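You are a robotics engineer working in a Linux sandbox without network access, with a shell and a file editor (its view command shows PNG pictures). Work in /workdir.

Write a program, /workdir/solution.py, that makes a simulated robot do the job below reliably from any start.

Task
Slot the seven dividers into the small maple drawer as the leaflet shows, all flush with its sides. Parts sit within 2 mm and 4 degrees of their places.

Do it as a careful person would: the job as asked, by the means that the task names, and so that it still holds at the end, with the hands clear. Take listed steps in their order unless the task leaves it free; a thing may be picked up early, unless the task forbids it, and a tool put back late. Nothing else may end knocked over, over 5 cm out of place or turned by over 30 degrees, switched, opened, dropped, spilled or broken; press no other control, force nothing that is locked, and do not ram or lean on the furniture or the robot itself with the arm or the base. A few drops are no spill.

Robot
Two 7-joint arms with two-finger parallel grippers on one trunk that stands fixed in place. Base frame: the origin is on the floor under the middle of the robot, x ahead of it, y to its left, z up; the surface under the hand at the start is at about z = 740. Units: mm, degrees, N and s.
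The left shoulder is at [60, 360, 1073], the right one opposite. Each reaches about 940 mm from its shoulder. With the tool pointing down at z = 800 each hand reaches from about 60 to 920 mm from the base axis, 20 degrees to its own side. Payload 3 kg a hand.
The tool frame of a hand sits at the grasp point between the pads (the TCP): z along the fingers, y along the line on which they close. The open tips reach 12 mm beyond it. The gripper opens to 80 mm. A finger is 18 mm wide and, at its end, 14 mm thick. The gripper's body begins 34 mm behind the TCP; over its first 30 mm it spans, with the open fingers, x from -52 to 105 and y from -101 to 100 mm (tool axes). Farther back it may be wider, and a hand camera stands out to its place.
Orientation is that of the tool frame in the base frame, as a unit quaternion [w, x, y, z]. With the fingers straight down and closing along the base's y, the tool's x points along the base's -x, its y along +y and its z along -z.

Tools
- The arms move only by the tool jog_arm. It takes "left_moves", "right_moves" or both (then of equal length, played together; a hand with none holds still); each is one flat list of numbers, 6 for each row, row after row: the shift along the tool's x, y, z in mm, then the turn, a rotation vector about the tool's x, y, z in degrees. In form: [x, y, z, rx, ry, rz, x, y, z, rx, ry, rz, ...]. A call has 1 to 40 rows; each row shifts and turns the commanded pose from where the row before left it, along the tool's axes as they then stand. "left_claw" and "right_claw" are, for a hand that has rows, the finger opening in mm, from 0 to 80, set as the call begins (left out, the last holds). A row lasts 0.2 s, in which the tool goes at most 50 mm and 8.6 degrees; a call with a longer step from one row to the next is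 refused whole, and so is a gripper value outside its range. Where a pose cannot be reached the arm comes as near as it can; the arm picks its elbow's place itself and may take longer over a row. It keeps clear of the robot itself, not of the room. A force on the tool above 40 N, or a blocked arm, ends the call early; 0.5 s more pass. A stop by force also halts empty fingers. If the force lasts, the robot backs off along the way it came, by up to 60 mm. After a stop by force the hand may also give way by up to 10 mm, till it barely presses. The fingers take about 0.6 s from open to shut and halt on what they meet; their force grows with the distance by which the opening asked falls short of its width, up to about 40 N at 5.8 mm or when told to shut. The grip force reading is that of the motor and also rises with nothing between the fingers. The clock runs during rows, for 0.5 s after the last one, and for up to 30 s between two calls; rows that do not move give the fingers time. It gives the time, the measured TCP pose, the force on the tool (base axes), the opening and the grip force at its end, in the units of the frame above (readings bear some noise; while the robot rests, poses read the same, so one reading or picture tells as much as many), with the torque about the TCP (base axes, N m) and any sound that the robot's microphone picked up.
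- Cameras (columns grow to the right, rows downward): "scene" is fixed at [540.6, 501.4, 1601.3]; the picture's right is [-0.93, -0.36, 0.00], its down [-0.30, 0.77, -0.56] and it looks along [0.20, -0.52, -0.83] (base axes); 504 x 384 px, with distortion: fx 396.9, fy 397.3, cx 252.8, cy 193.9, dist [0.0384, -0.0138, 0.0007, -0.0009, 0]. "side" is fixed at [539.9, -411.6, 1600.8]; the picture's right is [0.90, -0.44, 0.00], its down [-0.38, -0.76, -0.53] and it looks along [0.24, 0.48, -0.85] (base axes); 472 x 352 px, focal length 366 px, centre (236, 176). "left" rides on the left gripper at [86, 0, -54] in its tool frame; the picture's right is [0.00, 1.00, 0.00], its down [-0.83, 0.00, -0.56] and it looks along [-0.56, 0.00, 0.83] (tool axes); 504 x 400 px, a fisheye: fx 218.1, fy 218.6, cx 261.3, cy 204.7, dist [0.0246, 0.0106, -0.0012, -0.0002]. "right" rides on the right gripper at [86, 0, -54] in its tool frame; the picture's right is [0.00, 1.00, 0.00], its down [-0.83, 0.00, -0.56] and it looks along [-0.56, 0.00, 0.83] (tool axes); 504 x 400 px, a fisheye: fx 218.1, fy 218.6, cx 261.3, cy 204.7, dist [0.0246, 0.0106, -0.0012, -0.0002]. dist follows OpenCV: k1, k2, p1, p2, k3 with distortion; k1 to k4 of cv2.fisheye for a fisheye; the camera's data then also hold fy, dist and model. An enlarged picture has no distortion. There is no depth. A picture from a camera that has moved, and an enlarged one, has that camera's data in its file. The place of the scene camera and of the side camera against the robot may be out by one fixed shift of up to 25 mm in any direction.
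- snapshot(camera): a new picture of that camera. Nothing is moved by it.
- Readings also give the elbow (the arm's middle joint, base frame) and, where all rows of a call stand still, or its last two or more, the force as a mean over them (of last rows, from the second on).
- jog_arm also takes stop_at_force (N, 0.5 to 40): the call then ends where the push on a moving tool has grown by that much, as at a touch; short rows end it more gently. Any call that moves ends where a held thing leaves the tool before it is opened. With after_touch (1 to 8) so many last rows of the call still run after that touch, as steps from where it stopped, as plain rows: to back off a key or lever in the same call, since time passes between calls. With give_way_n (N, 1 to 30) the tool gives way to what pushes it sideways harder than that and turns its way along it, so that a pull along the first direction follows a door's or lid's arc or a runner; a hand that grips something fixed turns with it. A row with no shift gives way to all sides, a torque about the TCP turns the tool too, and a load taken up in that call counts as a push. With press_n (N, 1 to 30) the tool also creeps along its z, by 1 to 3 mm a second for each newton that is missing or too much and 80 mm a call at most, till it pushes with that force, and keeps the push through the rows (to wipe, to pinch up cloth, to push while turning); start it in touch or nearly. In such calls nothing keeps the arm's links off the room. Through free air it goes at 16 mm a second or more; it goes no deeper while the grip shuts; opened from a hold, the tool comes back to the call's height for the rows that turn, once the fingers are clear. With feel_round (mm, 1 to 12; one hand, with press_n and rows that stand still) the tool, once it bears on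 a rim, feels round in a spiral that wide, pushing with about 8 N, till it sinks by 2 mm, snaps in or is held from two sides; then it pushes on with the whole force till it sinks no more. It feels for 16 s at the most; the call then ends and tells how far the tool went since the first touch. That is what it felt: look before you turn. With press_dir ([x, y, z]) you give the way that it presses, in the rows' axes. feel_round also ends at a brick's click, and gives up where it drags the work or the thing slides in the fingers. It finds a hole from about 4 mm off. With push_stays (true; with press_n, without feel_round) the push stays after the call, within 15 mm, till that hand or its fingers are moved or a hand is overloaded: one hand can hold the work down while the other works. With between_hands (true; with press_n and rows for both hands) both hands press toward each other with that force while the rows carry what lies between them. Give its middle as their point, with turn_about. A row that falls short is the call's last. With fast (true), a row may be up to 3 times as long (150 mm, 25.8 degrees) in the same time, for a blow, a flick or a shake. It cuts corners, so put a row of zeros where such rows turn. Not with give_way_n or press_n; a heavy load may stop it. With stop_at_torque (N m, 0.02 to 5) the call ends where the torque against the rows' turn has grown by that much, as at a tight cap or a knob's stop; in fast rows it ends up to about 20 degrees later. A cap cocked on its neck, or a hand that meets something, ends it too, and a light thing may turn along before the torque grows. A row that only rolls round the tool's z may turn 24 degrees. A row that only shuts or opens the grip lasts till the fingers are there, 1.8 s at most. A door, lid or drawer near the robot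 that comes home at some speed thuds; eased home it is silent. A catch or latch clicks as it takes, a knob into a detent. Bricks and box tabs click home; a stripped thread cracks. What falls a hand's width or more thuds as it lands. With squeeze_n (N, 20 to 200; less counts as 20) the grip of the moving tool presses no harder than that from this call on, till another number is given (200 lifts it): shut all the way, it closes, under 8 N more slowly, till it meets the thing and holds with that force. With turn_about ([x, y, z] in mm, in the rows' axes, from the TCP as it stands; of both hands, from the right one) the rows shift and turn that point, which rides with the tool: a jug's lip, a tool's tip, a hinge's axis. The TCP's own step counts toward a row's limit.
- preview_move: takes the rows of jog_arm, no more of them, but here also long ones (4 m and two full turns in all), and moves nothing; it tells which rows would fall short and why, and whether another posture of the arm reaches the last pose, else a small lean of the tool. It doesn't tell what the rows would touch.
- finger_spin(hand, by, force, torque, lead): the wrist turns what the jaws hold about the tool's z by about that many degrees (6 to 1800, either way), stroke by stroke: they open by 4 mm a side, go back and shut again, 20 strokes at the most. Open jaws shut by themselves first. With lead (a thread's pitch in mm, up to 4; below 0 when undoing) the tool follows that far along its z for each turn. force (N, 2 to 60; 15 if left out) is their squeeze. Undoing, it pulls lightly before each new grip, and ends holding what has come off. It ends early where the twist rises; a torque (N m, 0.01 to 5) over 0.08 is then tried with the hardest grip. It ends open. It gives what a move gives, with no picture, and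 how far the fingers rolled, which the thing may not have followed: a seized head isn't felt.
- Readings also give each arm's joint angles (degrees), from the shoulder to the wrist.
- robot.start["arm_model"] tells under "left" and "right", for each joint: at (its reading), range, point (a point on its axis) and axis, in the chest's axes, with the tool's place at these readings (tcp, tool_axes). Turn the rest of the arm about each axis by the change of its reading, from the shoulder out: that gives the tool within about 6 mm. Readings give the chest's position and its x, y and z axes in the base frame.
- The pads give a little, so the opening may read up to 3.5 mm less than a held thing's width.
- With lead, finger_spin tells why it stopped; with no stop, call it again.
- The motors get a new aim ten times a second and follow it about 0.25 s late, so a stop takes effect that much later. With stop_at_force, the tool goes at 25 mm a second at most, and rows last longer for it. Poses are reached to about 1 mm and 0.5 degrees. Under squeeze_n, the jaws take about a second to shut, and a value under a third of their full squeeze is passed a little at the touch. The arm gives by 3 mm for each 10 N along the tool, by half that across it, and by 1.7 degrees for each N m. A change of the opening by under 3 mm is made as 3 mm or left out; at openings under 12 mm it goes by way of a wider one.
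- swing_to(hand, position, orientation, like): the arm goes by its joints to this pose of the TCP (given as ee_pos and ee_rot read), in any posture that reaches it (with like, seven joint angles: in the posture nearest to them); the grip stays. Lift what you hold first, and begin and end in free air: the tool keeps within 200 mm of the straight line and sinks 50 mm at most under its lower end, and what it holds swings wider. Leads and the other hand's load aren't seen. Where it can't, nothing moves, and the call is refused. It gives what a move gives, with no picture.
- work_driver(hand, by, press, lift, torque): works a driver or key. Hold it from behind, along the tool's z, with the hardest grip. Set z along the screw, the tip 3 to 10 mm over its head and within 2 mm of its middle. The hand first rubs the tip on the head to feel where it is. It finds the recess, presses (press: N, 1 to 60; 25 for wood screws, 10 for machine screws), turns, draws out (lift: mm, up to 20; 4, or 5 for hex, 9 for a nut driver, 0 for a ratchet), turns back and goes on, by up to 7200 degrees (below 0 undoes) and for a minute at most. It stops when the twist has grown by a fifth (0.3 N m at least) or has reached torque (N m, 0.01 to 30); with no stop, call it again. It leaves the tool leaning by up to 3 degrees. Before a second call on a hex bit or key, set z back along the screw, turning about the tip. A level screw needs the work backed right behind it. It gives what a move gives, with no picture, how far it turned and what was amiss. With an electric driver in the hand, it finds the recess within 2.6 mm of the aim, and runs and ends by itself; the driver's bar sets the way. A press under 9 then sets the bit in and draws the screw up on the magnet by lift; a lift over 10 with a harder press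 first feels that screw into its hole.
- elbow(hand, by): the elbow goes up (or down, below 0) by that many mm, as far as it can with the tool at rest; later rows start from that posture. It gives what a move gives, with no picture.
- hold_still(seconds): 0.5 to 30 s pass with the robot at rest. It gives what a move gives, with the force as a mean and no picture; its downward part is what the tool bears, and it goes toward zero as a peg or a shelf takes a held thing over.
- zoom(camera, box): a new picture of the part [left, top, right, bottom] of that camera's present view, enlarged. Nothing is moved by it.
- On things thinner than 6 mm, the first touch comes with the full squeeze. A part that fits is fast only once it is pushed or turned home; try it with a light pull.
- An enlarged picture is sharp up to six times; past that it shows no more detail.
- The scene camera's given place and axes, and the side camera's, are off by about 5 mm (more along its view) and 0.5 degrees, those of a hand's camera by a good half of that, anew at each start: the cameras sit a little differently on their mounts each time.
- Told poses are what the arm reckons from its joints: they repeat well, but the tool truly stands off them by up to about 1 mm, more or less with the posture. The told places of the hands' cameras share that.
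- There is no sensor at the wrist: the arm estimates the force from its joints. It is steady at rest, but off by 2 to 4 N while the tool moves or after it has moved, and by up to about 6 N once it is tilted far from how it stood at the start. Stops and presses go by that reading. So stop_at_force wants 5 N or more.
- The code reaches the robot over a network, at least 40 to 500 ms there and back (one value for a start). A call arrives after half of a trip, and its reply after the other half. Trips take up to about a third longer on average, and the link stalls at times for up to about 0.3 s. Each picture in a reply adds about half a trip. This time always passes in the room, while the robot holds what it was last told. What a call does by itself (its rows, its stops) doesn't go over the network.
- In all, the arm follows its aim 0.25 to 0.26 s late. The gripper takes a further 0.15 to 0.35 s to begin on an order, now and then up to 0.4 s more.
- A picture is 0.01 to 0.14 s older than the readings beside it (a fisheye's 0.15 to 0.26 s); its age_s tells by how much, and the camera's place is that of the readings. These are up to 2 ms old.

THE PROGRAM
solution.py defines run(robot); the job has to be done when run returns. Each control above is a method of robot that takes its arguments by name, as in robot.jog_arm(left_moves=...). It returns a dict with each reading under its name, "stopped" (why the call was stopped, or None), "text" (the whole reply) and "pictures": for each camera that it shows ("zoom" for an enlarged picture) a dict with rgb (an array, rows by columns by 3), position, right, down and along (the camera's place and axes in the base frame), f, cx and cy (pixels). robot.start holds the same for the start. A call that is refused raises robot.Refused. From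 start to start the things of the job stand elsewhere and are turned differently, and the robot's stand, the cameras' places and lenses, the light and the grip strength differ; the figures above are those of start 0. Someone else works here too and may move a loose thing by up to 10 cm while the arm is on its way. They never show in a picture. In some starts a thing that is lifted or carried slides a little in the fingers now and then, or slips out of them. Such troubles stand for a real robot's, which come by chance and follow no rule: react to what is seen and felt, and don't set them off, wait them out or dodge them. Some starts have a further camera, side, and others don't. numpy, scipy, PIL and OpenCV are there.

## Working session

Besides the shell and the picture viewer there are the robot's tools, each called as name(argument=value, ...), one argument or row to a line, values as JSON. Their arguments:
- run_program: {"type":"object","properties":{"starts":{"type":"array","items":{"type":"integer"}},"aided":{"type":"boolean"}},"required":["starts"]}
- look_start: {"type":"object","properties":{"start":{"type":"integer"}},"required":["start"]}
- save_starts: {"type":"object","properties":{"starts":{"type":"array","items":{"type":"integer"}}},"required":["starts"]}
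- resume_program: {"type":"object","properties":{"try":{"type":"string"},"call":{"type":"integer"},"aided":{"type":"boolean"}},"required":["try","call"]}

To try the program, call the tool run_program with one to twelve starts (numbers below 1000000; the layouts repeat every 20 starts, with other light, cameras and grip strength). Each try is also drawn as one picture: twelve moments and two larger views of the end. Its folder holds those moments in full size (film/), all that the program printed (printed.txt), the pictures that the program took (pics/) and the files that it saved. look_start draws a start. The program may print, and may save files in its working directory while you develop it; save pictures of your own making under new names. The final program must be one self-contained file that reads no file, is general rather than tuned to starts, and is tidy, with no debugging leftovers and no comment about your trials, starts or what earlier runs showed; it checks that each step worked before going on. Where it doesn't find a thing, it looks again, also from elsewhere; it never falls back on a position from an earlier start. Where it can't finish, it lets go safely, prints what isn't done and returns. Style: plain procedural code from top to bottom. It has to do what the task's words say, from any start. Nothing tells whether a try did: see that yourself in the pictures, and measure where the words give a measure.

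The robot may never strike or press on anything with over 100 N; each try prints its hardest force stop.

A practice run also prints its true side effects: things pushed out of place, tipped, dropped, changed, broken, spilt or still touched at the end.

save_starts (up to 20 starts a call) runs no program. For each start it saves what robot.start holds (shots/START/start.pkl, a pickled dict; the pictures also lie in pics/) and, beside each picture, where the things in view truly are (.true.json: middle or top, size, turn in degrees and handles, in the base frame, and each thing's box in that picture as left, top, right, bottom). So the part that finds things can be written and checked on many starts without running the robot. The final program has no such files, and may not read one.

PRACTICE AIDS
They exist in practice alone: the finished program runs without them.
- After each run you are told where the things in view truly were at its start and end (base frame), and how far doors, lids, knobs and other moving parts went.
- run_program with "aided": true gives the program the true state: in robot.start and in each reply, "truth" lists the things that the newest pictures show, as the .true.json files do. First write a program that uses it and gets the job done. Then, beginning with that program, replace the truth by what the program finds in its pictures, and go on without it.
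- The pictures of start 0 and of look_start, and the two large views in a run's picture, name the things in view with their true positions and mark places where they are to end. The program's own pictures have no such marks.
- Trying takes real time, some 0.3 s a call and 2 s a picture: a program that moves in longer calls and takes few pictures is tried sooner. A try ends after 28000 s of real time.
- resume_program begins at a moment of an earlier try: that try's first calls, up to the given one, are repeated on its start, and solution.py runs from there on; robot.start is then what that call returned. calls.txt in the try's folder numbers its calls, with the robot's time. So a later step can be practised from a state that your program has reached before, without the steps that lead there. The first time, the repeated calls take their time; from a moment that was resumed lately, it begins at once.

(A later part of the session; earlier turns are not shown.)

```bash
cd /workdir; cat src/g_search.py src/h_recover.py
```

```text
# ---------------------------------------------------------------- finding a divider that has fallen

SEARCH_RADIUS = 240
FALLEN = [4, 4, 4, 3, 3, 3]
NUDGES = [np.eye(4)] + [frame(sign * np.array(shift), (sign * roll, 0, 0)) for sign in (-1, 1) for shift, roll in
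                        (((5, 0, 0), 0), ((0, 5, 0), 0), ((0, 0, 5), 0), ((0, 0, 0), 7), ((0, 6, 0), -7))]


def on_plane(eye, z, points):
    return eye + (points - eye) * (z - eye[2]) / (points[..., 2:] - eye[2])


def unexplained(view, middle, things):
    """The sharp edges of a view that no known thing accounts for, as a map and as straight pieces."""
    flat, valid = from_above(view, middle, SEARCH_RADIUS, middle[2], 1)
    eye, corner = view["eye"][:3, 3], middle[:2] - SEARCH_RADIUS
    for thing in things:
        points, ways = outline(thing), thing["shape"]["ways"] @ thing["pose"][:3, :3].T
        dashes = (points[:, None] + ways[:, None] * [[-2.5], [2.5]])[in_sight(view, points, things)]
        dashes = on_plane(eye, middle[2], dashes)[..., :2] - corner
        cv2.polylines(valid, list(np.round(16 * dashes[..., ::-1]).astype(np.int32)), False, 0, 3, shift=4)
    edges = cv2.GaussianBlur(edge_map(flat - cv2.GaussianBlur(flat, (0, 0), 2.5), valid, 0.018, 1.0), (0, 0), 0.7)
    grey = np.clip((flat - np.median(flat[valid > 0] if valid.any() else flat)) * 140 + 128, 0, 255).astype(np.uint8)
    pieces = cv2.createLineSegmentDetector().detect(grey)[0]
    pieces = np.zeros((0, 2, 2)) if pieces is None else pieces.reshape(-1, 2, 2)[..., ::-1]
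    pieces = np.dstack([pieces + corner, np.full(pieces.shape[:2], middle[2])])
    layer = {"eye": eye, "z": middle[2], "corner": corner, "edges": edges}
    return dict(layer, pieces=pieces[(np.linalg.norm(pieces[:, 1] - pieces[:, 0], axis=1) > 18)
                                     & (line_support([layer], pieces) > 0.1)])


def support(layers, points, ways):
    """How well points with their directions lie on the layers' edges, summed over the layers."""
    total = 0
    for layer in layers:
        ray = points - layer["eye"]
        spots = on_plane(layer["eye"], layer["z"], points)[..., :2] - layer["corner"]
        spots = np.clip(spots + 0.5, 0, 2 * SEARCH_RADIUS).astype(int)
        edge = layer["edges"][spots[..., 0], spots[..., 1]]
        x, y = np.moveaxis(ways[..., :2] - ray[..., :2] * ways[..., 2:] / ray[..., 2:], -1, 0)
        total = total + (edge[..., 0] * (y * y - x * x) - edge[..., 1] * 2 * x * y) / (x * x + y * y + 0.02)
    return total


def along_lines(lines):
    way = lines[..., 1:, :] - lines[..., :1, :]
    points = lines[..., :1, :] + way * np.linspace(0.05, 0.95, 10)[:, None]
    return points, way / np.linalg.norm(way, axis=-1, keepdims=True)


def line_support(layers, lines):
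    return support(layers, *along_lines(lines)).mean(-1)


def free_lines(layers, things, table, how_many):
    """The straight edges in space, clear of the known things, that the layers agree on best."""
    lines = []
    for first, second in itertools.permutations(layers, 2):
        rays, normals = first["pieces"] - first["eye"], np.cross(*np.moveaxis(second["pieces"] - second["eye"], 1, 0))
        apart = normals @ (second["eye"] - first["eye"])
        share = apart[:, None, None] / (np.einsum("mk,nek->mne", normals, rays) + 1e-9)
        ends = (first["eye"] + share[..., None] * rays).reshape(-1, 2, 3)
        lines.append(ends[(abs(ends[..., 2] - table - 75) < 76).all(1)])
    lines = np.concatenate(lines)
    length = np.linalg.norm(lines[:, 1] - lines[:, 0], axis=1)
    lines = lines[np.argsort(-(line_support(layers, lines) - 0.5) * np.sqrt(np.minimum(length, 150)))[:1500]]
    best = []
    for line in lines[np.median(clearance(along_lines(lines)[0], things, table), axis=1) > 3.5]:
        apart = (np.linalg.norm(np.cross(line - other[0], along_lines(other)[1]), axis=1).max() for other in best)
        if len(best) < how_many and all(distance > 3.5 for distance in apart):
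            best.append(line)
    return best


def poses_on_line(layers, line, kind, things, table):
    """Poses of a divider that has one edge on the line, each with its support: first the roll, then the slide."""
    shape, half, length = SHAPES[kind], HALF_LENGTH[kind], np.linalg.norm(line[1] - line[0])
    base = frame(line.mean(0))
    base[:3, :3] = Rotation.align_vectors([line[1] - line[0]], [(1, 0, 0)])[0].as_matrix()
    centred, found = frame((0, 0, HEIGHT / 2)), []
    lies = [(half, HEIGHT / 2, centred), (HEIGHT / 2, half, frame(turn=(0, 90, 0)) @ centred)] if kind == "short" else \
           [(half, HEIGHT / 2, centred), (half, HEIGHT / 2, centred @ ROLLED_OVER)]
    rolls = np.array([frame(turn=(roll, 0, 0)) for roll in np.arange(0, 360, 2.0)])
    for long, wide, lie in lies:
        poses = np.concatenate([base @ rolls @ frame((0, side, wide)) for side in (-4.5, 4.5)])
        edges = np.array([[(-length / 2, y, z, 1), (length / 2, y, z, 1)] for y in (-4.5, 4.5) for z in (-wide, wide)])
        edges = np.einsum("pij,kej->pkei", poses[:, :3], edges)
        gap = clearance(along_lines(edges)[0][..., ::3, :], things, table).min((1, 2))
        score = line_support(layers, edges).sum(1) - 2 * np.maximum(-gap - 2, 0) - 0.04 * np.clip(gap - 3, 0, 25)
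        for _ in range(3 * (length < 2 * long + 10)):
            pose = poses[score.argmax()]
            score[np.linalg.norm(poses[:, :3, 3] - pose[:3, 3], axis=1) < 8] = -np.inf
            slides = np.arange(length / 2 - long - 6, long - length / 2 + 6, 1.5)
            points = carry(pose @ lie, shape["points"][::2]) + slides[:, None, None] * pose[:3, 0]
            worth = support(layers, points, shape["ways"][::2] @ (pose @ lie)[:3, :3].T).mean(1)
            found.append((worth.max(), pose @ frame((slides[worth.argmax()], 0, 0)) @ lie))
    return found


def best_of(views, kind, poses, things, allowed=lambda trial: True):
    """The divider that the views bear out best, fitted from each of the poses; None if none is allowed."""
    tries = [divider(kind, pose) for pose in poses]
    for trial in tries:
        fit(views, [trial] + things, [FALLEN], WIDE[1:] + [1])
    return max(filter(allowed, tries), key=evidence, default=None)


def find_fallen(job, views, kind, middle, guesses):
    """The divider as the views show it: at one of the guesses or anywhere round middle. None if it isn't there."""
    things, table = job["holders"], job["table"]
    layers = [unexplained(view, middle, things) for view in views]
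    found = [pair for line in free_lines(layers, things + [job["leaflet"]], table, 20)
             for pair in poses_on_line(layers, line, kind, things, table)]

    def resting(trial, give=3.5):
        return abs(clearance(outline(trial), things, table).min()) < give

    poses = (pose for _, pose in sorted(found, key=lambda pair: -pair[0]) if resting(divider(kind, pose), 8))
    best = best_of(views, kind, guesses + list(itertools.islice(poses, 12)), things, resting)
    for nudges in [NUDGES + [ROLLED_OVER]] * 2:
        best = best and best_of(views, kind, [best["pose"] @ nudge for nudge in nudges], things, resting)
    return best if best and best["match"] > 0.56 and best["seen"] > 100 else None


def find_held(job, part, hands):
    """Find with these hands' cameras how the divider sits in its hand, however it is held. True if seen."""
    views, hand_pose = [take_view(job, hand) for hand in hands], tool_pose(job, part["hand"]) @ DOWN
    boxes = part["shape"]["boxes"]
    pads = frame(carry(part["grip"], np.clip(inverse(part["grip"])[:3, 3], boxes.min((0, 2)), boxes.max((0, 2)))))
    changes = [frame((x, 0, z)) for x in (0, -8, 8) for z in (0, -6, -12)]
    changes += [pads @ frame(turn=(0, pivot, 0)) @ inverse(pads) for pivot in range(-60, 61, 3)]
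    best = best_of(views, part["kind"], [hand_pose @ change @ part["grip"] for change in changes], [])
    for _ in range(2):
        best = best_of(views, part["kind"], [best["pose"] @ nudge for nudge in NUDGES], [])
    if best["match"] > 0.5:
        part["grip"] = inverse(hand_pose) @ best["pose"]
    part["pose"] = hand_pose @ part["grip"]
    return best["match"] > 0.5


def search(job, hand, part):
    """Look from five sides for a divider that is out of the hands, first round where it was last. True if found."""
    board, slot = part["rack"]
    spots = [part["pose"][:2, 3], job["drawer"]["pose"][:2, 3], board["pose"][:2, 3], part["pose"][:2, 3] - (120, 0)]
    travel(job, hand, raised(job["aim"][hand], max(0, job["table"] + 200 - job["aim"][hand][2, 3])))
    for x, y in spots:
        views = []
        for ahead, aside, yaw in ((-90, 0, 0), (-10, 100, 0), (-10, -100, 0), (50, -50, 75), (50, 50, -75)):
            spot = within_reach(hand, (max(x + ahead, 380), y + aside, job["table"] + 200), 750)
            travel(job, hand, level(spot, yaw) @ DOWN, claw=80)
            views.append(take_view(job, hand))
        fit(views, job["holders"], [RESTING] * 3, WIDE)
        for thing in job["holders"]:
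            if thing["seen"] > 600 and thing["match"] < 0.5:
                look_for(job, hand, thing)
        guesses = [job["drawer"]["pose"] @ seat_pose(part["seat"]), board["pose"] @ seat_pose(slot), part["pose"]]
        found = find_fallen(job, views, part["kind"], np.array([x, y, job["table"] + 50]), guesses)
        if found:
            part["pose"] = found["pose"]
            return True
    return False


def look_at_seat(job, hand, part):
    """Look from aside at a divider that was let go in its seat. True if it shows there, or a little higher."""
    drawer, seat = job["drawer"], seat_pose(part["seat"])
    travel(job, hand, frame(-70 * lean(job, hand, seat) * (drawer["pose"] @ seat)[:3, 1]) @ job["aim"][hand])
    view = take_view(job, hand)
    if not recognise(job, view, drawer, held=[divider(part["kind"], drawer["pose"] @ seat)]):
        return False
    place, half = drawer["pose"] @ seat, HALF_LENGTH[part["kind"]]
    views = [view, close_up(job, view, carry(place, [[-half, 0, 0], [half, 0, 0]]), 14)]
    tries = [divider(part["kind"], raised(place, height)) for height in (0, 3, 6, 10)]
    for trial in tries:
        fit(views, [trial, drawer], [[0.4, 0.3, 2, 0.1, 1, 0.1]], FINE)
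    best = max(tries, key=lambda trial: trial["score"])
    part["pose"] = best["pose"]
    return best["match"] > 0.56


def seated(job, part):
    """Whether the divider stands in its seat, the right way round and flush."""
    half = HALF_LENGTH[part["kind"]]
    ends, place = np.array([[-half, 0, 0], [half, 0, 0]]), job["drawer"]["pose"] @ seat_pose(part["seat"])
    return any((abs(carry(inverse(place) @ part["pose"] @ same, ends) - ends) < (2.5, 2.5, 1.5)).all()
               for same in symmetries(part["kind"]))


# ---------------------------------------------------------------- picking a divider up and getting it upright

SWING_HEIGHT = 290.0


@functools.cache
def grasps(kind):
    """Ways to take a divider: the tool in its frame as the fingers close ("tool") and once it has settled ("hold")."""
    half, found = HALF_LENGTH[kind], []
    along, flat = (0, -24, 24) if kind == "short" else (0, -24, 24, -78, 78, -105, 105), (0, 5, 8.5, 11)
    sides = [(frame(turn=(turn, 0, 0)), THICKNESS, along, [HEIGHT / 2 - GRIP_DEPTH]) for turn in (0, 180)]
    for turn in (90, -90):
        sides += [(frame(turn=(0, turn, 0)), THICKNESS, (0, -17, 17), [half - GRIP_DEPTH]),
                  (frame(turn=(turn, 0, 0)), HEIGHT, along, flat)]
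        if kind == "short":
            sides.append((frame(turn=(turn, 0, 0)) @ level((0, 0, 0), 90), 2 * half, (0, -14, 14), flat))
    for side, width, shifts, heights in sides:
        by_faces = width == THICKNESS
        jaws = [(0, 28), (0, 16), (-15, 28), (15, 28), (-30, 40), (30, 40)] if by_faces else \
               [(0, min(width + 14, 80)), (0, width + 5)]
        for shift, height, tilt, turn in itertools.product(shifts, heights, range(-45, 46, 15), (0, 180)):
            pads = frame((0, 0, -HEIGHT / 2)) @ side @ frame((shift, 0, height), (0, tilt, 0))
            hold = pads @ level((0, 0, 0), turn) @ DOWN
            for roll, opening in jaws:
                cost = 0.4 * abs(tilt) + abs(roll) + 0.1 * abs(hold[0, 3]) + (0 if by_faces else 1.5 * height)
                found.append({"hold": hold, "tool": hold @ frame(turn=(roll, 0, 0)), "width": width, "opening": opening,
                              "cost": cost + 10 * (opening < width + 8) + 30 * (by_faces and (shift, tilt) != (0, 0)),
                              "plain": (tilt, roll, height, opening) == (0, 0, heights[0], jaws[0][1])})
    return sorted(found, key=lambda grasp: grasp["cost"])


def by_top_edge(kind, hold, width):
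    """Whether a divider held like this hangs the right way up, so that it can be stood on the table."""
    return width == THICKNESS and max(-(inverse(same) @ hold)[2, 2] for same in symmetries(kind)) > 0.8


def can_follow(hold, width, grasp):
    """Whether the other hand can take this grasp and the holding one get away, with the tools about square."""
    return -0.35 < hold[:3, 2] @ grasp["hold"][:3, 2] < 0.55 and all(
        gap(gripper(grasp["hold"] @ frame((0, 0, -coming)), grasp["opening"]),
            [gripper(hold @ frame((0, 0, -going)), min(width + 14, 80))]) > 5
        for coming, going in ((0, 0), (30, 0), (0, 30)))


def hand_overs(kind, hold, width, most=2):
    """The fewest grasps that, taking over in turn, end by the top edge. None if there are none."""
    if by_top_edge(kind, hold, width):
        return []
    for more in range(most):
        for grasp in grasps(kind):
            if (grasp["plain"] and (more or by_top_edge(kind, grasp["hold"], grasp["width"]))
                    and can_follow(hold, width, grasp)):
                rest = hand_overs(kind, grasp["hold"], grasp["width"], more)
                if rest is not None:
                    return [grasp] + rest
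    return None


def strain(hand, tool):
    """How awkward a pose of the tool is for the arm; infinite where it can't be had."""
    tilt, turn = np.linalg.norm(slant(tool @ DOWN)), abs(wrist_turn(hand, tool))
    if tilt > 56 or turn > 156 or stretch(hand, wrist(tool)) > ARM_REACH or forearm(hand, tool) @ tool[:3, 2] > 0.93:
        return np.inf
    return 0.4 * tilt + 0.05 * turn + 0.5 * max(0, turn - 130) + 0.3 * max(0, stretch(hand, wrist(tool)) - 750)


def times_tried(part, tool):
    return sum(np.linalg.norm(tool[:3] - tried[:3]) < 12 for tried in part["tried"])


def choose_grasp(job, part):
    """The hand and the grasp that get a lying divider up and upright with the least ado, or None."""
    kind, things, best = part["kind"], job["holders"] + [job["leaflet"], part], (np.inf, None)
    way = pull_direction(job)
    options = [grasp for grasp in grasps(kind) if (part["pose"] @ grasp["tool"])[2, 2] < -0.6]
    corners = [carry(part["pose"] @ grasp["tool"], gripper_corners(grasp["opening"])) for grasp in options]
    for grasp in itertools.compress(options, clearance(np.array(corners), things, job["table"]).min(1) > 0.5):
        tool = part["pose"] @ grasp["tool"]
        cost = grasp["cost"] + 40 * times_tried(part, tool)
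        least = cost + min(strain(hand, tool) for hand in HANDS)
        if least + 60 * (not by_top_edge(kind, grasp["hold"], grasp["width"])) >= best[0]:
            continue
        room = min(gap(gripper(tool @ frame((0, 0, -back)), grasp["opening"]), things, job["table"])
                   for back in (0, 20, 50))
        passes = hand_overs(kind, grasp["hold"], grasp["width"]) if room > 0.5 else None
        for n, hand in enumerate(HANDS if passes is not None else ()):
            last = HANDS[(n + len(passes)) % 2]
            grip = best_reading_of(job, last, kind, part["seat"], inverse(([grasp] + passes)[-1]["hold"] @ DOWN))
            at_seat = tool_at_seat(job, part["seat"], grip)
            total = (cost + strain(hand, tool) + 6 * max(0, 3 - room) + sum(60 + later["cost"] for later in passes)
                     + 0.1 * pull_needed(last, at_seat[:3, 3], way) + 0.15 * wrist_cost(last, at_seat))
            best = min(best, (total, (hand, grasp)), key=lambda option: option[0])
    return best[1]


def close_on(job, hand, part, grasp):
    """Move in along the fingers and shut them on the divider. True if the hand has it; else it is back out."""
    tool = part["pose"] @ grasp["tool"]
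    move(job, hand, tool @ frame((0, 0, -26)))
    move(job, hand, tool, tool, step=4, stop_at_force=8)
    if np.linalg.norm(job["aim"][hand][:3, 3] - tool[:3, 3]) < 5:
        set_grip(job, hand, 0)
        if holding(job, hand, grasp["width"]):
            short_of = np.linalg.norm(job["aim"][hand][:3, 3] - tool[:3, 3])
            part.update(hand=hand, width=grasp["width"], failures=0,
                        grip=inverse(grasp["hold"] @ frame((0, 0, -short_of)) @ DOWN))
            return True
        set_grip(job, hand, grasp["opening"])
    move(job, hand, tool @ frame((0, 0, -70)))
    return False


def swing_clear(job, hand):
    """Raise the hand, without turning it, till whatever it holds can swing freely."""
    high = job["aim"][hand].copy()
    high[2, 3] = max(high[2, 3], job["table"] + SWING_HEIGHT)
    high[:3, 3] += within_reach(hand, wrist(high), 730) - wrist(high)
    move(job, hand, raised(job["aim"][hand], max(0, job["table"] + TRAVEL_HEIGHT - job["aim"][hand][2, 3])), high)


def pick_up(job, part):
    """Pick up a divider from where it was seen to lie. False if there is no way to grasp it."""
    choice = choose_grasp(job, part)
    if choice is None:
        return False
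    hand, grasp = choice
    take_turn(job, hand)
    tool = part["pose"] @ grasp["tool"]
    back = tool @ frame((0, 0, -70))
    travel(job, hand, raised(back, max(0, job["table"] + 220 - back[2, 3])), claw=grasp["opening"])
    if travel(job, hand, back) and close_on(job, hand, part, grasp):
        if move(job, hand, raised(job["aim"][hand], 62), step=5, stop_at_force=25) and part["hand"]:
            set_grip(job, hand, grasp["opening"])
            move(job, hand, job["aim"][hand] @ frame((0, 0, -70)))
    if part["hand"] is None:
        part["tried"].append(tool)
    swing_clear(job, hand)
    return True


def ways_out(job, part):
    """Level shifts that a lying divider is free to make, first those that take it most into the open."""
    things, points, found = job["holders"] + [job["leaflet"]], outline(part)[::2] + (0, 0, 4), []
    nearest = max(450, min(board["pose"][0, 3] for board in job["boards"]) - 330) - points[:, 0].mean()
    for angle in np.arange(60, 301, 1.5):
        path = np.arange(0, 241, 10)[:, None] * level((0, 0, 0), angle)[:3, 0]
        room = np.minimum.accumulate(clearance(points + path[:, None], things, -np.inf).min(1))
        worth = (np.minimum(clearance(points + path[:, None], [job["drawer"]], -np.inf).max(1), 160)
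                 + np.minimum(clearance(points + path[:, None], job["boards"], -np.inf).min(1), 30)
                 + 3 * np.minimum(room, 1) - 0.1 * np.linalg.norm(path, axis=1))
        gain = (worth - worth[0]) * (room > -3.8) * (path[:, 0] > nearest)
        found.append((gain.max(), path[gain.argmax()]))
    return [shift for gain, shift in sorted(found, key=lambda pair: -pair[0]) if gain > 8]


def choose_drag(job, part):
    """A hand, its pose with the shut fingertips on a lying divider, and the shift to make. None if there is none."""
    things, face, options = job["holders"] + [job["leaflet"]], np.sign(part["pose"][2, 1]) * THICKNESS / 2, []
    spots = itertools.product(np.linspace(-0.7, 0.7, 5) * HALF_LENGTH[part["kind"]], (-14, 0, 14))
    for (along, down), yaw, tilt in itertools.product(spots, range(0, 360, 30), (0, -4, 4, -8, 8, -16, 16, -28, 28)):
        tips = level(carry(part["pose"], (along, face, down - HEIGHT / 2)), yaw + heading(job["drawer"]["pose"]))
        tool = tips @ frame(turn=(0, tilt, 0)) @ frame((0, 0, 12)) @ DOWN
        cost, hand = min((strain(hand, tool), hand) for hand in HANDS)
        if cost < np.inf:
            options.append((cost + abs(down) / 2 + 40 * times_tried(part, tool), hand, tool))
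    for shift in ways_out(job, part)[:12]:
        leading_end_first = sorted(options, key=lambda option: option[0] - option[2][:3, 3] @ shift / 500)
        path = np.r_[[(0, 0, 40)], np.linspace((0, 0, 0), shift, 9)]
        for _, hand, tool in leading_end_first:
            if (clearance(carry(tool, gripper_corners(0)) + path[:, None], things, -np.inf).min() > 2
                    and all(gap(gripper(frame(step) @ tool, 0), things) > 2 for step in path)):
                return hand, tool, shift
    return None


def drag_out(job, part):
    """Press the fingertips on a divider that can't be grasped and draw it into the open. False if there is no way."""
    choice = choose_drag(job, part)
    if choice is None:
        return False
    hand, tool, shift = choice
    take_turn(job, hand)
    part["tried"].append(tool)
    travel(job, hand, raised(tool, job["table"] + TRAVEL_HEIGHT - tool[2, 3]), claw=0)
    if travel(job, hand, raised(tool, 25)) and move(job, hand, raised(tool, -9), step=3, stop_at_force=8):
        pressing = raised(job["aim"][hand], -2)
        move(job, hand, pressing, frame(shift) @ pressing, step=5, stop_at_force=25)
        part["pose"] = frame(shift) @ part["pose"]
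    return True


def meeting(job, holds):
    """Where the divider is to be for two hands with these holds, each leaning to its own side."""
    left, right = holds["left"][:3, 2], holds["right"][:3, 2]
    pose = np.eye(4)
    pose[:3, :3] = Rotation.align_vectors([(0, 0, -1), (0, -1, 0)], [left + right, left - right])[0].as_matrix()
    pose = pose @ frame(-(holds["left"][:3, 3] + holds["right"][:3, 3]) / 2)
    spot = (np.clip(job["leaflet"]["pose"][0, 3] - 270, 470, 620), 0, job["table"] + SWING_HEIGHT)
    return min((level(spot, yaw) @ pose for yaw in (0, -12, 12, -24, 24)),
               key=lambda pose: sum(strain(hand, pose @ holds[hand]) for hand in HANDS))


def hand_over(job, part):
    """Let the other hand take the divider, a step nearer to hanging upright. False if it stays as it was."""
    giver, taker, width = part["hand"], other_hand(part["hand"]), part["width"]
    for _ in range(3):
        hold = inverse(part["grip"]) @ DOWN
        passes = hand_overs(part["kind"], hold, width)
        if not passes:
            return passes is not None
        grasp = passes[0]
        place = meeting(job, {giver: hold, taker: grasp["hold"]})
        travel(job, giver, place @ hold)
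        if part["hand"] is None:
            return True
        travel(job, taker, place @ grasp["hold"] @ frame((0, 0, -170)), claw=grasp["opening"])
        if (travel(job, taker, place @ grasp["hold"] @ frame((0, 0, -80))) and part["hand"]
                and find_held(job, part, HANDS) and can_follow(inverse(part["grip"]) @ DOWN, width, grasp)
                and close_on(job, taker, part, grasp)):
            set_grip(job, giver, min(width + 14, 80))
        spare = giver if part["hand"] == taker else taker
        move(job, spare, job["aim"][spare] @ frame((0, 0, -110)))
        park(job, spare)
        job["working"] = other_hand(spare)
        if part["hand"] != giver:
            return True
    return False


def put_aside(job, part):
    """Set the held divider on the bare table beyond the hand's own board, upright if it hangs so, and let go."""
    hand, kind = part["hand"], part["kind"]
    grip = best_reading_of(job, hand, kind, part["seat"], part["grip"])
    spot = upright(job["boards"][HANDS.index(hand)]["pose"]) @ frame((-70, 150 * SIDE[hand], 0))
    lean_by = inverse(grip) if by_top_edge(kind, inverse(grip) @ DOWN, part["width"]) else np.eye(4)
    tool = min((spot @ turn @ lean_by @ DOWN for turn in (np.eye(4), HALF_TURN)), key=lambda pose: strain(hand, pose))
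    tool = raised(tool, job["table"] - outline(divider(kind, tool @ DOWN @ grip))[:, 2].min())
    for height in (job["table"] + TRAVEL_HEIGHT - tool[2, 3], 25):
        if part["hand"]:
            travel(job, hand, raised(tool, max(height, 25)))
    if part["hand"]:
        move(job, hand, raised(tool, -14), step=3, stop_at_force=8)
        let_go(job, hand, part["width"])
```

```bash
cd /workdir; cat src/f_work.py src/z_run.py
```

```text
# ---------------------------------------------------------------- taking and slotting a divider

GRIP_DEPTH, ROLL = 10.0, 5.0
SLIDES = (0, -2.5, -5, -7.5, -10, -12.5, 2.5)


def refill(thing, parts):
    thing.update(holder(thing["kind"], parts, thing["pose"]))


def wrist_cost(hand, tool):
    turn = abs(wrist_turn(hand, tool))
    return turn + 10 * max(0, turn - 140) + max(0, abs(heading(tool @ DOWN)) - 110)


def tool_at_seat(job, seat, grip):
    return job["drawer"]["pose"] @ seat_pose(seat) @ inverse(grip) @ DOWN


def best_reading_of(job, hand, kind, seat, grip):
    """Of the like ways to count a grip, the one that has the divider upright and suits the wrist at the seat."""
    return min((grip @ same for same in symmetries(kind)),
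               key=lambda same: (same[2, 2] < 0, wrist_cost(hand, tool_at_seat(job, seat, same))))


def hand_turn(job, step):
    """The half turn (0 or 180) of the hand against the divider that suits the wrist at the board and at the seat."""
    hand, (kind, slot) = step["hand"], step["part"]

    def cost(turn):
        grip = best_reading_of(job, hand, kind, step["seat"], level((0, 0, 0), turn))
        return (wrist_cost(hand, step["board"]["pose"] @ seat_pose(slot) @ level((0, 0, 0), turn) @ DOWN)
                + wrist_cost(hand, tool_at_seat(job, step["seat"], grip)))

    return min((0, 180), key=cost)


def grasp_pose(hand, pose, turn):
    """The middle of the top edge, or a little nearer where the arm is at its limit."""
    pose = upright(pose)
    nearer = np.clip(stretch(hand, pose[:3, 3]) - 775, 0, 14) * np.sign(pose[:2, 0] @ (SHOULDER[hand] - pose[:2, 3]))
    return pose @ level((nearer, 0, -GRIP_DEPTH), turn) @ DOWN


def take(job, step):
    """Go for the step's divider. Returns it, in hand or not; None if its board wasn't where it had been."""
    hand, board, (kind, slot), turn = step["hand"], step["board"], step["part"], hand_turn(job, step)
    above = raised(grasp_pose(hand, board["pose"] @ seat_pose(slot), turn), 58)
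    take_turn(job, hand)
    travel(job, hand, above, claw=36)
    view = take_view(job, hand)
    if not recognise(job, view, board):
        look_for(job, hand, board)
        return None
    part = divider(kind, board["pose"] @ seat_pose(slot))
    part.update(hand=None, seat=step["seat"], rack=(board, slot), tried=[])
    if np.linalg.norm(raised(grasp_pose(hand, part["pose"], turn), 58)[:3, 3] - above[:3, 3]) > 12:
        return None
    job["part"] = part
    refill(board, [other for other in board["parts"] if other != step["part"]])
    ends = carry(upright(view["tool"] @ DOWN), [[-min(HALF_LENGTH[kind], 100), 0, -52], [HALF_LENGTH[kind], 0, -52]])
    fit([view, close_up(job, view, ends, 12)], [part, board, job["drawer"]], [STANDING], FINE)
    if part["match"] < 0.5:
        return part
    grasp = grasp_pose(hand, part["pose"], turn)
    move(job, hand, raised(grasp, 28))
    if not move(job, hand, grasp, grasp, step=5, stop_at_force=10):
        set_grip(job, hand, 0)
    if not holding(job, hand, THICKNESS):
        set_grip(job, hand, 30)
        return part
    sits = inverse(tool_pose(job, hand) @ DOWN) @ part["pose"]
    grip = frame((sits[0, 3], 0, sits[2, 3]), (0, twist(sits @ level((0, 0, 0), -turn))[4], 0)) @ level((0, 0, 0), turn)
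    part.update(hand=hand, width=THICKNESS, grip=grip, failures=0)
    move(job, hand, raised(grasp, 22), step=6)
    return part


def well_held(job, part):
    """Whether the divider is in hand, square, in the middle of its top edge and deep enough to be slotted in."""
    if part["hand"] is None:
        return False
    part["grip"] = best_reading_of(job, part["hand"], part["kind"], part["seat"], part["grip"])
    along, _, height = inverse(part["grip"])[:3, 3]
    return (abs(along) < 17 and height < -2 and np.linalg.norm(slant(part["grip"])) < 7 and part["failures"] < 4
            and abs(wrist_turn(part["hand"], tool_at_seat(job, part["seat"], part["grip"]))) < 158)


def held_at(part, place, along, first_y, second_y, first_z, second_z, roll):
    """The tool pose that puts the two lower corners so far (mm) beside their grooves and over the rim."""
    half = HALF_LENGTH[part["kind"]]
    yaw, pitch = np.degrees(np.array([second_y - first_y, first_z - second_z]) / (2 * half))
    corner = place @ level((along - half, first_y, first_z), yaw) @ frame(turn=(0, pitch, 0)) @ frame(turn=(roll, 0, 0))
    return corner @ frame((half, 0, HEIGHT)) @ inverse(part["grip"]) @ DOWN


def guide(job, hand, part, seat, stages, force):
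    """Lead a held divider through stages, each a number of rows and the figures of held_at."""
    place = job["drawer"]["pose"] @ seat
    poses = way_between(hand, job["aim"][hand], held_at(part, place, *stages[0][1:]), 5)
    for (_, *start), (rows, *end) in zip(stages, stages[1:]):
        poses += [held_at(part, place, *spot) for spot in np.linspace(start, end, rows + 1)[1:]]
    jog(job, hand, poses + poses[-1:], stop_at_force=force)


def check_held(job, hand, part, slides=(0,)):
    """Look where the drawer is and how the divider sits in the hand. True if both were seen."""
    if part["hand"] is None:
        return False
    view = take_view(job, hand)
    part["pose"] = view["tool"] @ DOWN @ part["grip"]
    if not recognise(job, view, job["drawer"], held=[part]):
        return False
    views = [view, close_up(job, view, carry(view["tool"], [[-36, 0, -6], [58, 0, -6]]), 14)]
    return find_in_hand(views, part, [job["drawer"]], slides)


def corner_heights(job, hand, part, seat):
    """How high the held divider's lower corners are over the rim; None if it isn't seen in line with its seat."""
    if not check_held(job, hand, part):
        return None
    half = HALF_LENGTH[part["kind"]]
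    ends = np.array([[-half, 0, -HEIGHT], [half, 0, -HEIGHT]])
    corners = carry(inverse(job["drawer"]["pose"] @ seat) @ part["pose"], ends)
    return corners[:, 2] if abs(corners - ends)[:, :2].max() < 10 else None


def lean(job, hand, seat):
    """The sense of a roll about the seat's length that leans the hand toward its shoulder."""
    place = job["drawer"]["pose"] @ seat
    return 1 if place[:2, 1] @ (place[:2, 3] - SHOULDER[hand]) > 0 else -1


def enter(job, hand, part, seat, effort):
    """Bring first one end and then the other into its groove. Returns the corners' heights, or None.

    The divider is rolled a little, so that the lower edge of a corner dips into the groove well off its middle
    and is caught by the groove's wall as the corner slides across.
    """
    sense, short = lean(job, hand, seat), part["kind"] == "short"
    start, end = sense * (np.array([1.6, -2.4]) + np.array([0.4, -0.4]) * min(effort, 4))
    along, tilt, roll = (1.7, 2.4, 1.1)[effort % 3], 7 if short else 9, sense * ROLL
    dip = 0.8 if short else 1
    stages = [(0, along, start, start, 2.5), (4, along, start, start, -1.8 * dip), (8, along + 0.2, end, end, -3 * dip),
              (4, along, end / 2, end / 2, -4.6), (3, 1.1, 0, 0, -5)]
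    guide(job, hand, part, seat, [(*stage, stage[-1] + tilt, roll) for stage in stages], 18)
    heights = corner_heights(job, hand, part, seat)
    if heights is None or heights[0] > -2.5:
        return None
    push = (-1.5, -2.1, -0.8)[effort % 3]
    guide(job, hand, part, seat,
          [(0, 0.6, 0, 0, -5, 2.5, roll), (3, push, 0, start, -5, 2, roll), (4, push, 0, start, -5, -1.8 * dip, roll),
           (8, push - 0.2, 0, end, -5, -3 * dip, roll), (4, push / 2, 0, end / 2, -6, -5, roll / 2),
           (3, 0, 0, 0, -7, -7, 0)], 18)
    heights = corner_heights(job, hand, part, seat)
    return None if heights is None or heights.max() > -3.5 else heights


def lower(job, hand, part, seat, heights):
    """Slide an entered divider down to the floor, wiggling it where the slots meet or it sticks. True if it is down."""
    for effort in range(5):
        depth = -heights.mean()
        at_lap = part["kind"] in ("long", "cross down") and depth < LAP_DEPTH + 2
        start = max(depth - 2, 5) if effort else depth
        catch = LAP_DEPTH - 1 if at_lap and (depth > LAP_DEPTH - 3 or not effort) else start
        stages = [(0, 0, 0, 0, -start), (int(abs(catch - start) / 4) + 1, 0, 0, 0, -catch)]
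        for turns in np.arange(1, 25) / 8 if at_lap or effort else []:
            size, angle = (0.9 + 0.3 * effort) * min(1, 3 * turns, 9 - 3 * turns), 2 * np.pi * turns
            stages.append((1, size * np.cos(angle), size * np.sin(angle * 7 / 6), size * np.sin(angle * 5 / 6),
                           -min(catch + 2.5 * turns ** 0.6, HEIGHT + 1)))
        stages += [(int((HEIGHT + stages[-1][-1]) / 2.5) + 2, 0, 0, 0, -HEIGHT - 2), (2, 0, 0, 0, -HEIGHT - 2)]
        guide(job, hand, part, seat, [(*stage, stage[-1], 0) for stage in stages], 14 + 3 * effort)
        heights = corner_heights(job, hand, part, seat)
        if heights is None or heights.max() > -2:
            return False
        if heights.mean() < 1.3 - HEIGHT:
            return True
    return False


def slot_in(job, hand, part):
    """Carry a well held divider to its seat and make one try at sliding it home. True if it is down."""
    drawer, seat = job["drawer"], seat_pose(part["seat"])

    def hover():
        return held_at(part, upright(drawer["pose"]) @ seat, 2, 0, 0, 28, 36, lean(job, hand, seat) * ROLL)

    goal = hover()
    if stretch(hand, goal[:3, 3]) > ARM_REACH:
        draw_near(job, other_hand(hand), pull_needed(hand, goal[:3, 3], pull_direction(job)) + 10)
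        take_turn(job, hand)
        return False
    travel(job, hand, goal)
    if not check_held(job, hand, part, SLIDES):
        if part["hand"] and look_for(job, hand, drawer, part) and part["hand"]:
            find_held(job, part, [hand])
        part["failures"] += 1
    elif well_held(job, part) and np.linalg.norm(hover()[:3, 3] - goal[:3, 3]) < 8:
        heights = enter(job, hand, part, seat, part["failures"])
        if heights is not None and lower(job, hand, part, seat, heights):
            return True
        part["failures"] += 1
        move(job, hand, raised(job["aim"][hand], max(0, goal[2, 3] - job["aim"][hand][2, 3])), step=5)
    return False


def let_go(job, hand, width):
    set_grip(job, hand, min(width + 15, 80))
    travel(job, hand, raised(job["aim"][hand], 70))


# ---------------------------------------------------------------- the job

def survey(job):
    """Let each hand find the drawer and the board on its own side. True if all was found."""
    for hand in HANDS:
        take_turn(job, hand)
        drawer = calibrate(job, hand)
        if drawer is None:
            print("The drawer was not found.")
            return False
        x, y, z = drawer["pose"][:3, 3]
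        job.update(drawer=drawer, table=z - RIM_OVER_TABLE, leaflet=job.get("leaflet") or leaflet_zone(drawer))
        parts = [(kind, (along, across, 0)) for kind, along, across in RACKS[hand]]
        beside = level((x, y + 270 * SIDE[hand], job["table"] + RACK_OVER_TABLE))
        job["boards"].append(holder(f"{hand} board", parts, beside))
        job["holders"] = [drawer] + job["boards"]
        if not look_for(job, hand, job["boards"][-1]):
            print(f"The {hand} board of dividers was not found.")
            return False
    return True


def bring_home(job, part):
    """See a divider through to its seat, whatever befalls it on the way. True if it was seen to be in."""
    for _ in range(50):
        hand = part["hand"]
        if hand is None:
            if not search(job, job["working"], part):
                print(f"A {part['kind']} divider was lost.")
                return False
            if seated(job, part):
                return True
            if not (pick_up(job, part) or drag_out(job, part)):
                print(f"A {part['kind']} divider lies where it can't be grasped.")
                return False
        elif not by_top_edge(part["kind"], inverse(part["grip"]) @ DOWN, part["width"]):
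            if not hand_over(job, part):
                put_aside(job, part)
        elif not well_held(job, part):
            put_aside(job, part)
        elif slot_in(job, hand, part):
            let_go(job, hand, THICKNESS)
            if look_at_seat(job, hand, part) and seated(job, part):
                return True
    print(f"A {part['kind']} divider would not go in.")
    return False


def fill_drawer(job):
    """Work through the leaflet, drawing the drawer near where a seat is out of reach."""
    for _ in range(30):
        steps = plan(job)
        if not steps:
            return
        if steps[0]["pull"] > 15:
            draw_near(job, nearer_hand(job), max(step["pull"] for step in steps) + 5)
        elif part := take(job, steps[0]):
            if not bring_home(job, part):
                return
            refill(job["drawer"], job["drawer"]["parts"] + [(part["kind"], part["seat"])])


def run(robot):
    job = {"robot": robot, "reply": robot.start, "table": 740.0, "working": "right", "part": {"hand": None},
           "drawer": holder("drawer", [], np.eye(4)), "boards": [], "holders": []}
    job["aim"] = {hand: tool_pose(job, hand) for hand in HANDS}
    job["mount"] = {hand: inverse(job["aim"][hand]) @ camera_pose(robot.start["pictures"][hand]) for hand in HANDS}
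    job["lens"] = dict(job["mount"])
    try:
        if survey(job):
            fill_drawer(job)
    except robot.Refused as refusal:
        print("A move was refused:", refusal)
    if job["part"]["hand"]:
        put_aside(job, job["part"])
    if not push_back(job):
        print("Not done: the drawer is not back in its place.")
    park(job, job["working"])
    missing = [kind for kind, seats in LEAFLET for seat in seats if (kind, seat) not in job["drawer"]["parts"]]
    if missing:
        print(f"Not done: these dividers are not in the drawer: {', '.join(missing)}.")
    else:
        print("All seven dividers are in.")
```

```bash
cd /workdir; cat src/c_motion.py src/e_plan.py
```

```text
# ---------------------------------------------------------------- the arms and their cameras

SHOULDER = {"left": np.array([60.0, 360.0]), "right": np.array([60.0, -360.0])}
SIDE = {"left": 1, "right": -1}
TRAVEL_HEIGHT = 170.0


def other_hand(hand):
    return HANDS[1 - HANDS.index(hand)]


def reading(job, hand, name):
    return np.array(job["reply"][f"{hand}_{name}"], float)


def holding(job, hand, width):
    return -4 < reading(job, hand, "grip_width") - width < 3


def tool_pose(job, hand):
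    pose = np.eye(4)
    pose[:3, :3] = Rotation.from_quat(np.roll(reading(job, hand, "ee_rot"), -1)).as_matrix()
    pose[:3, 3] = reading(job, hand, "ee_pos")
    return pose


def stretch(hand, spot):
    return float(np.linalg.norm(np.asarray(spot)[:2] - SHOULDER[hand]))


def within_reach(hand, spot, limit):
    spot = np.array(spot, float)
    spot[:2] = SHOULDER[hand] + (spot[:2] - SHOULDER[hand]) * min(1, limit / stretch(hand, spot))
    return spot


def wrist(pose):
    return pose[:3, 3] - 210 * pose[:3, 2]


def forearm(hand, pose):
    """About which way the forearm points with the tool at this pose."""
    out = (wrist(pose)[:2] - SHOULDER[hand]) / stretch(hand, wrist(pose))
    return np.r_[0.82 * out, -0.57]


def bearing(hand, pose):
    """The heading at which the tool would be in line with the forearm."""
    x, y, _ = carry(frame(turn=-slant(pose @ DOWN)), forearm(hand, pose))
    return float(np.degrees(np.arctan2(y, x)))


def wrist_turn(hand, pose):
    """How far the wrist is turned from the middle of its range with the tool at this pose."""
    return wrap(heading(pose @ DOWN) - bearing(hand, pose) + 45 * SIDE[hand])


def way_between(hand, start, goal, step):
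    """Poses along a straight line that turn the wrist the way its range allows."""
    yaw = wrist_turn(hand, goal) - wrist_turn(hand, start) + bearing(hand, goal) - bearing(hand, start)
    swing = slant(goal @ DOWN) - slant(start @ DOWN)
    shift = goal[:3, 3] - start[:3, 3]
    need = max(np.linalg.norm(shift) / step, (abs(yaw) + np.linalg.norm(swing)) / 8.0)
    pace = np.ones(max(1, int(np.ceil(need))))
    if need > 2:
        pace = np.r_[0.5, pace[1:], 0.5]
    return [frame(start[:3, 3] + share * shift, slant(start @ DOWN) + share * swing)
            @ level((0, 0, 0), heading(start @ DOWN) + share * yaw) @ DOWN for share in np.cumsum(pace) / pace.sum()]


def follow_part(job):
    """Keep the place of the divider in hand up to date, and notice when it has left the fingers."""
    part = job["part"]
    if part["hand"]:
        part["pose"] = tool_pose(job, part["hand"]) @ DOWN @ part["grip"]
        if not holding(job, part["hand"], part["width"]):
            part["hand"] = None


def jog(job, hand, poses, claw=None, **options):
    """Play one row for each pose, keeping track of the commanded pose. Returns why it was stopped, or None."""
    if claw is not None:
        options[f"{hand}_claw"] = float(claw)
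    for first in range(0, len(poses), 40):
        aim, rows = job["aim"][hand], []
        for pose in poses[first:first + 40]:
            row = np.round(twist(inverse(aim) @ pose), 1)
            aim = aim @ frame(row[:3], row[3:])
            rows += row.tolist()
        job["reply"] = job["robot"].jog_arm(**{f"{hand}_moves": rows}, **options)
        job["aim"][hand] = tool_pose(job, hand) if job["reply"]["stopped"] else aim
        follow_part(job)
        if job["reply"]["stopped"]:
            break
    return job["reply"]["stopped"]


def move(job, hand, *goals, step=40.0, **options):
    """Straight lines through the goals, with a short rest at each."""
    poses = []
    for start, goal in zip([job["aim"][hand], *goals], goals):
        poses += way_between(hand, start, goal, step) + [goal]
    return jog(job, hand, poses, **options)


def set_grip(job, hand, opening):
    jog(job, hand, [job["aim"][hand]], claw=opening)
    jog(job, hand, [job["aim"][hand]] * 2)


def travel(job, hand, goal, claw=None):
    """Up, across and down to a pose in free air. True if the tool got there."""
    here, top = job["aim"][hand], job["table"] + TRAVEL_HEIGHT
    far = np.linalg.norm(goal[:2, 3] - here[:2, 3]) > 25 or abs(wrap(heading(goal) - heading(here))) > 10
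    corners = [raised(pose, top - pose[2, 3]) for pose in (here, goal) if far and pose[2, 3] < top - 1]
    stopped = move(job, hand, *corners, goal, goal, claw=claw)
    miss = twist(inverse(job["aim"][hand]) @ tool_pose(job, hand))
    there = not stopped and abs(miss[:3]).max() < 2 and abs(miss[3:]).max() < 1
    miss *= 0.2 if there else 1
    job["aim"][hand] = job["aim"][hand] @ frame(miss[:3], miss[3:])
    return there


def elbow_strayed(job, hand):
    return abs(reading(job, hand, "joint angles")[2]) > 40


def park(job, hand):
    """Move the hand aside, and bring the arm back to its first posture if it has strayed from that."""
    robot, spot = job["robot"], [430.0, 470.0 * SIDE[hand], job["table"] + 290]
    travel(job, hand, level(spot) @ DOWN)
    if elbow_strayed(job, hand):
        with contextlib.suppress(robot.Refused):
            job["reply"] = robot.swing_to(hand=hand, position=spot, orientation=[0, 0, 1, 0],
                                          like=list(robot.start[f"{hand}_joint angles"]))
            job["aim"][hand] = tool_pose(job, hand)
            follow_part(job)


def take_turn(job, hand):
    """Get the other hand out of the way, and this one's arm into a good posture."""
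    if job["working"] != hand:
        park(job, job["working"])
    if elbow_strayed(job, hand):
        park(job, hand)
    job["working"] = hand


def take_view(job, hand, box=None):
    """A picture of a hand's camera, or an enlarged part of it, with the true place of its eye."""
    if box is None:
        reply = job["robot"].snapshot(camera=hand)
    else:
        reply = job["robot"].zoom(camera=hand, box=[int(round(v)) for v in box])
    job["reply"] = {**job["reply"], **reply}
    view = dict(reply["pictures"][hand if box is None else "zoom"])
    tool = camera_pose(view) @ inverse(job["mount"][hand])
    tool[:3, 3] = reading(job, hand, "ee_pos")
    view.update(hand=hand, tool=tool, eye=tool @ job["lens"][hand],
                smooth=cv2.GaussianBlur(view["rgb"].astype(np.float32), (0, 0), 0.6),
                grippers=[(tool_pose(job, h), gripper_boxes(reading(job, h, "grip_width"))[:7 if h == hand else None]
                           + np.array([-2, 2])) for h in HANDS])
    return view


def close_up(job, view, spots, margin):
    """An enlarged picture of the part of a view that holds the given spots."""
    pixels = project(view, carry(inverse(view["eye"]), spots))
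    size = np.array(view["rgb"].shape[1::-1])
    pixels = np.clip(pixels, 0, size)
    half = min(np.ptp(pixels, axis=0).max() / 2 + margin, 130)
    middle = np.clip((pixels.min(0) + pixels.max(0)) / 2, half, size - half)
    return take_view(job, view["hand"], np.r_[middle - half, middle + half])


# ---------------------------------------------------------------- reach, and drawing the drawer near

PICK_REACH, SEAT_REACH, ARM_REACH = 785.0, 762.0, 790.0


def near_side(drawer):
    """The quarter turn of the drawer's frame whose -x side faces the robot."""
    return -90 * round(heading(drawer["pose"]) / 90)


def pull_direction(job):
    """The way toward the robot on which the drawer keeps clear of the boards."""
    drawer = job["drawer"]
    foot = outline(drawer)[drawer["shape"]["points"][:, 2] == -RIM_OVER_TABLE]
    options = []
    for turn in range(-12, 13, 2):
        way = -level((0, 0, 0), heading(drawer["pose"]) + near_side(drawer) + turn)[:3, 0]
        swept = np.concatenate([foot + s * way for s in range(20, 181, 20)])
        room = min((abs(carry(inverse(board["pose"]), swept)[:, :2]) - (137.5, 82.5)).max(1).min()
                   for board in job["boards"])
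        options.append((min(room, 12) - 0.3 * abs(turn), way))
    return max(options, key=lambda option: option[0])[1]


def pull_needed(hand, spot, way):
    return next((s for s in range(0, 300, 5) if stretch(hand, spot + s * way) <= SEAT_REACH), 300)


def plan(job):
    """For each seat that is still empty, in the leaflet's order: a hand, a divider, and how far to pull the drawer."""
    drawer, way, steps = job["drawer"], pull_direction(job), []

    def cheapest(source, seat):
        board, part = source
        start, goal = (board["pose"] @ seat_pose(part[1]))[:3, 3], (drawer["pose"] @ seat_pose(seat))[:3, 3]
        options = []
        for hand in HANDS:
            pull, to_pick = pull_needed(hand, goal, way), stretch(hand, start)
            cost = pull + 20 * max(0, to_pick - PICK_REACH) + 0.1 * (to_pick + stretch(hand, goal))
            options.append({"hand": hand, "board": board, "part": part, "seat": seat, "pull": pull, "cost": cost})
        return min(options, key=lambda option: option["cost"])

    for kind, seats in LEAFLET:
        empty = [seat for seat in seats if (kind, seat) not in drawer["parts"]]
        sources = [(board, part) for board in job["boards"] for part in board["parts"] if part[0] == kind]
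        orders = [[cheapest(*pair) for pair in zip(order, empty)] for order in itertools.permutations(sources)]
        steps += min(orders, key=lambda order: sum(step["cost"] ** 2 for step in order))
    return steps


def see_drawer(job, hand):
    return recognise(job, take_view(job, hand), job["drawer"]) or look_for(job, hand, job["drawer"])


def shove(job, hand, contact, claw, shift):
    """Slide the drawer by shift with the sides of the fingers, set down at contact (x, y, z, yaw in its frame).

    Nothing is done if the drawer is no longer where it was when the shift was planned.
    """
    drawer, at_wall, way = job["drawer"], level(contact[:3], contact[3]) @ DOWN, shift / np.linalg.norm(shift)
    take_turn(job, hand)
    travel(job, hand, raised(upright(drawer["pose"]) @ at_wall, 70), claw=claw)
    if not see_drawer(job, hand):
        return
    start = upright(drawer["pose"]) @ at_wall
    if np.linalg.norm(job["aim"][hand][:3, 3] - raised(start, 70)[:3, 3]) > 10:
        return
    job.setdefault("home", drawer["pose"][:3, 3])
    move(job, hand, raised(start, 42))
    if not move(job, hand, start, step=5, stop_at_force=10):
        move(job, hand, frame(shift + 7 * way) @ start, step=5, stop_at_force=30)
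        drawer["pose"] = frame(job["aim"][hand][:3, 3] - start[:3, 3] - 7 * way) @ drawer["pose"]
        move(job, hand, frame(-6 * way) @ job["aim"][hand])
    travel(job, hand, raised(job["aim"][hand], 100))
    see_drawer(job, hand)


def nearer_hand(job):
    return min(HANDS, key=lambda hand: stretch(hand, job["drawer"]["pose"][:3, 3]))


def draw_near(job, hand, distance):
    """Pull the drawer toward the robot with the shut fingers inside its near wall, in line with its weight."""
    turn = near_side(job["drawer"]) % 360
    contact = {0: (-103, 0), 90: (-25, -97), 180: (103, 0), 270: (-25, 97)}[turn]
    shove(job, hand, (*contact, -3, turn), 0, pull_direction(job) * distance)


def push_back(job):
    """Push the drawer to just short of where it stood, with the open fingers outside its near wall. True if there."""
    for tries_left in range(4, -1, -1):
        here, turn = job["drawer"]["pose"][:3, 3], near_side(job["drawer"]) % 360
        back = (job.get("home", here) - here) * (1, 1, 0)
        distance = np.linalg.norm(back)
        if distance < 30 or back[0] < distance / 2 or not tries_left:
            return distance < 45
        contact = {0: (-192, 0, 14), 90: (-25, -143, -3), 180: (149, 0, -3), 270: (-25, 143, -3)}[turn]
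        shove(job, nearer_hand(job), (*contact, turn), 46, back * (distance - 12) / distance)
```

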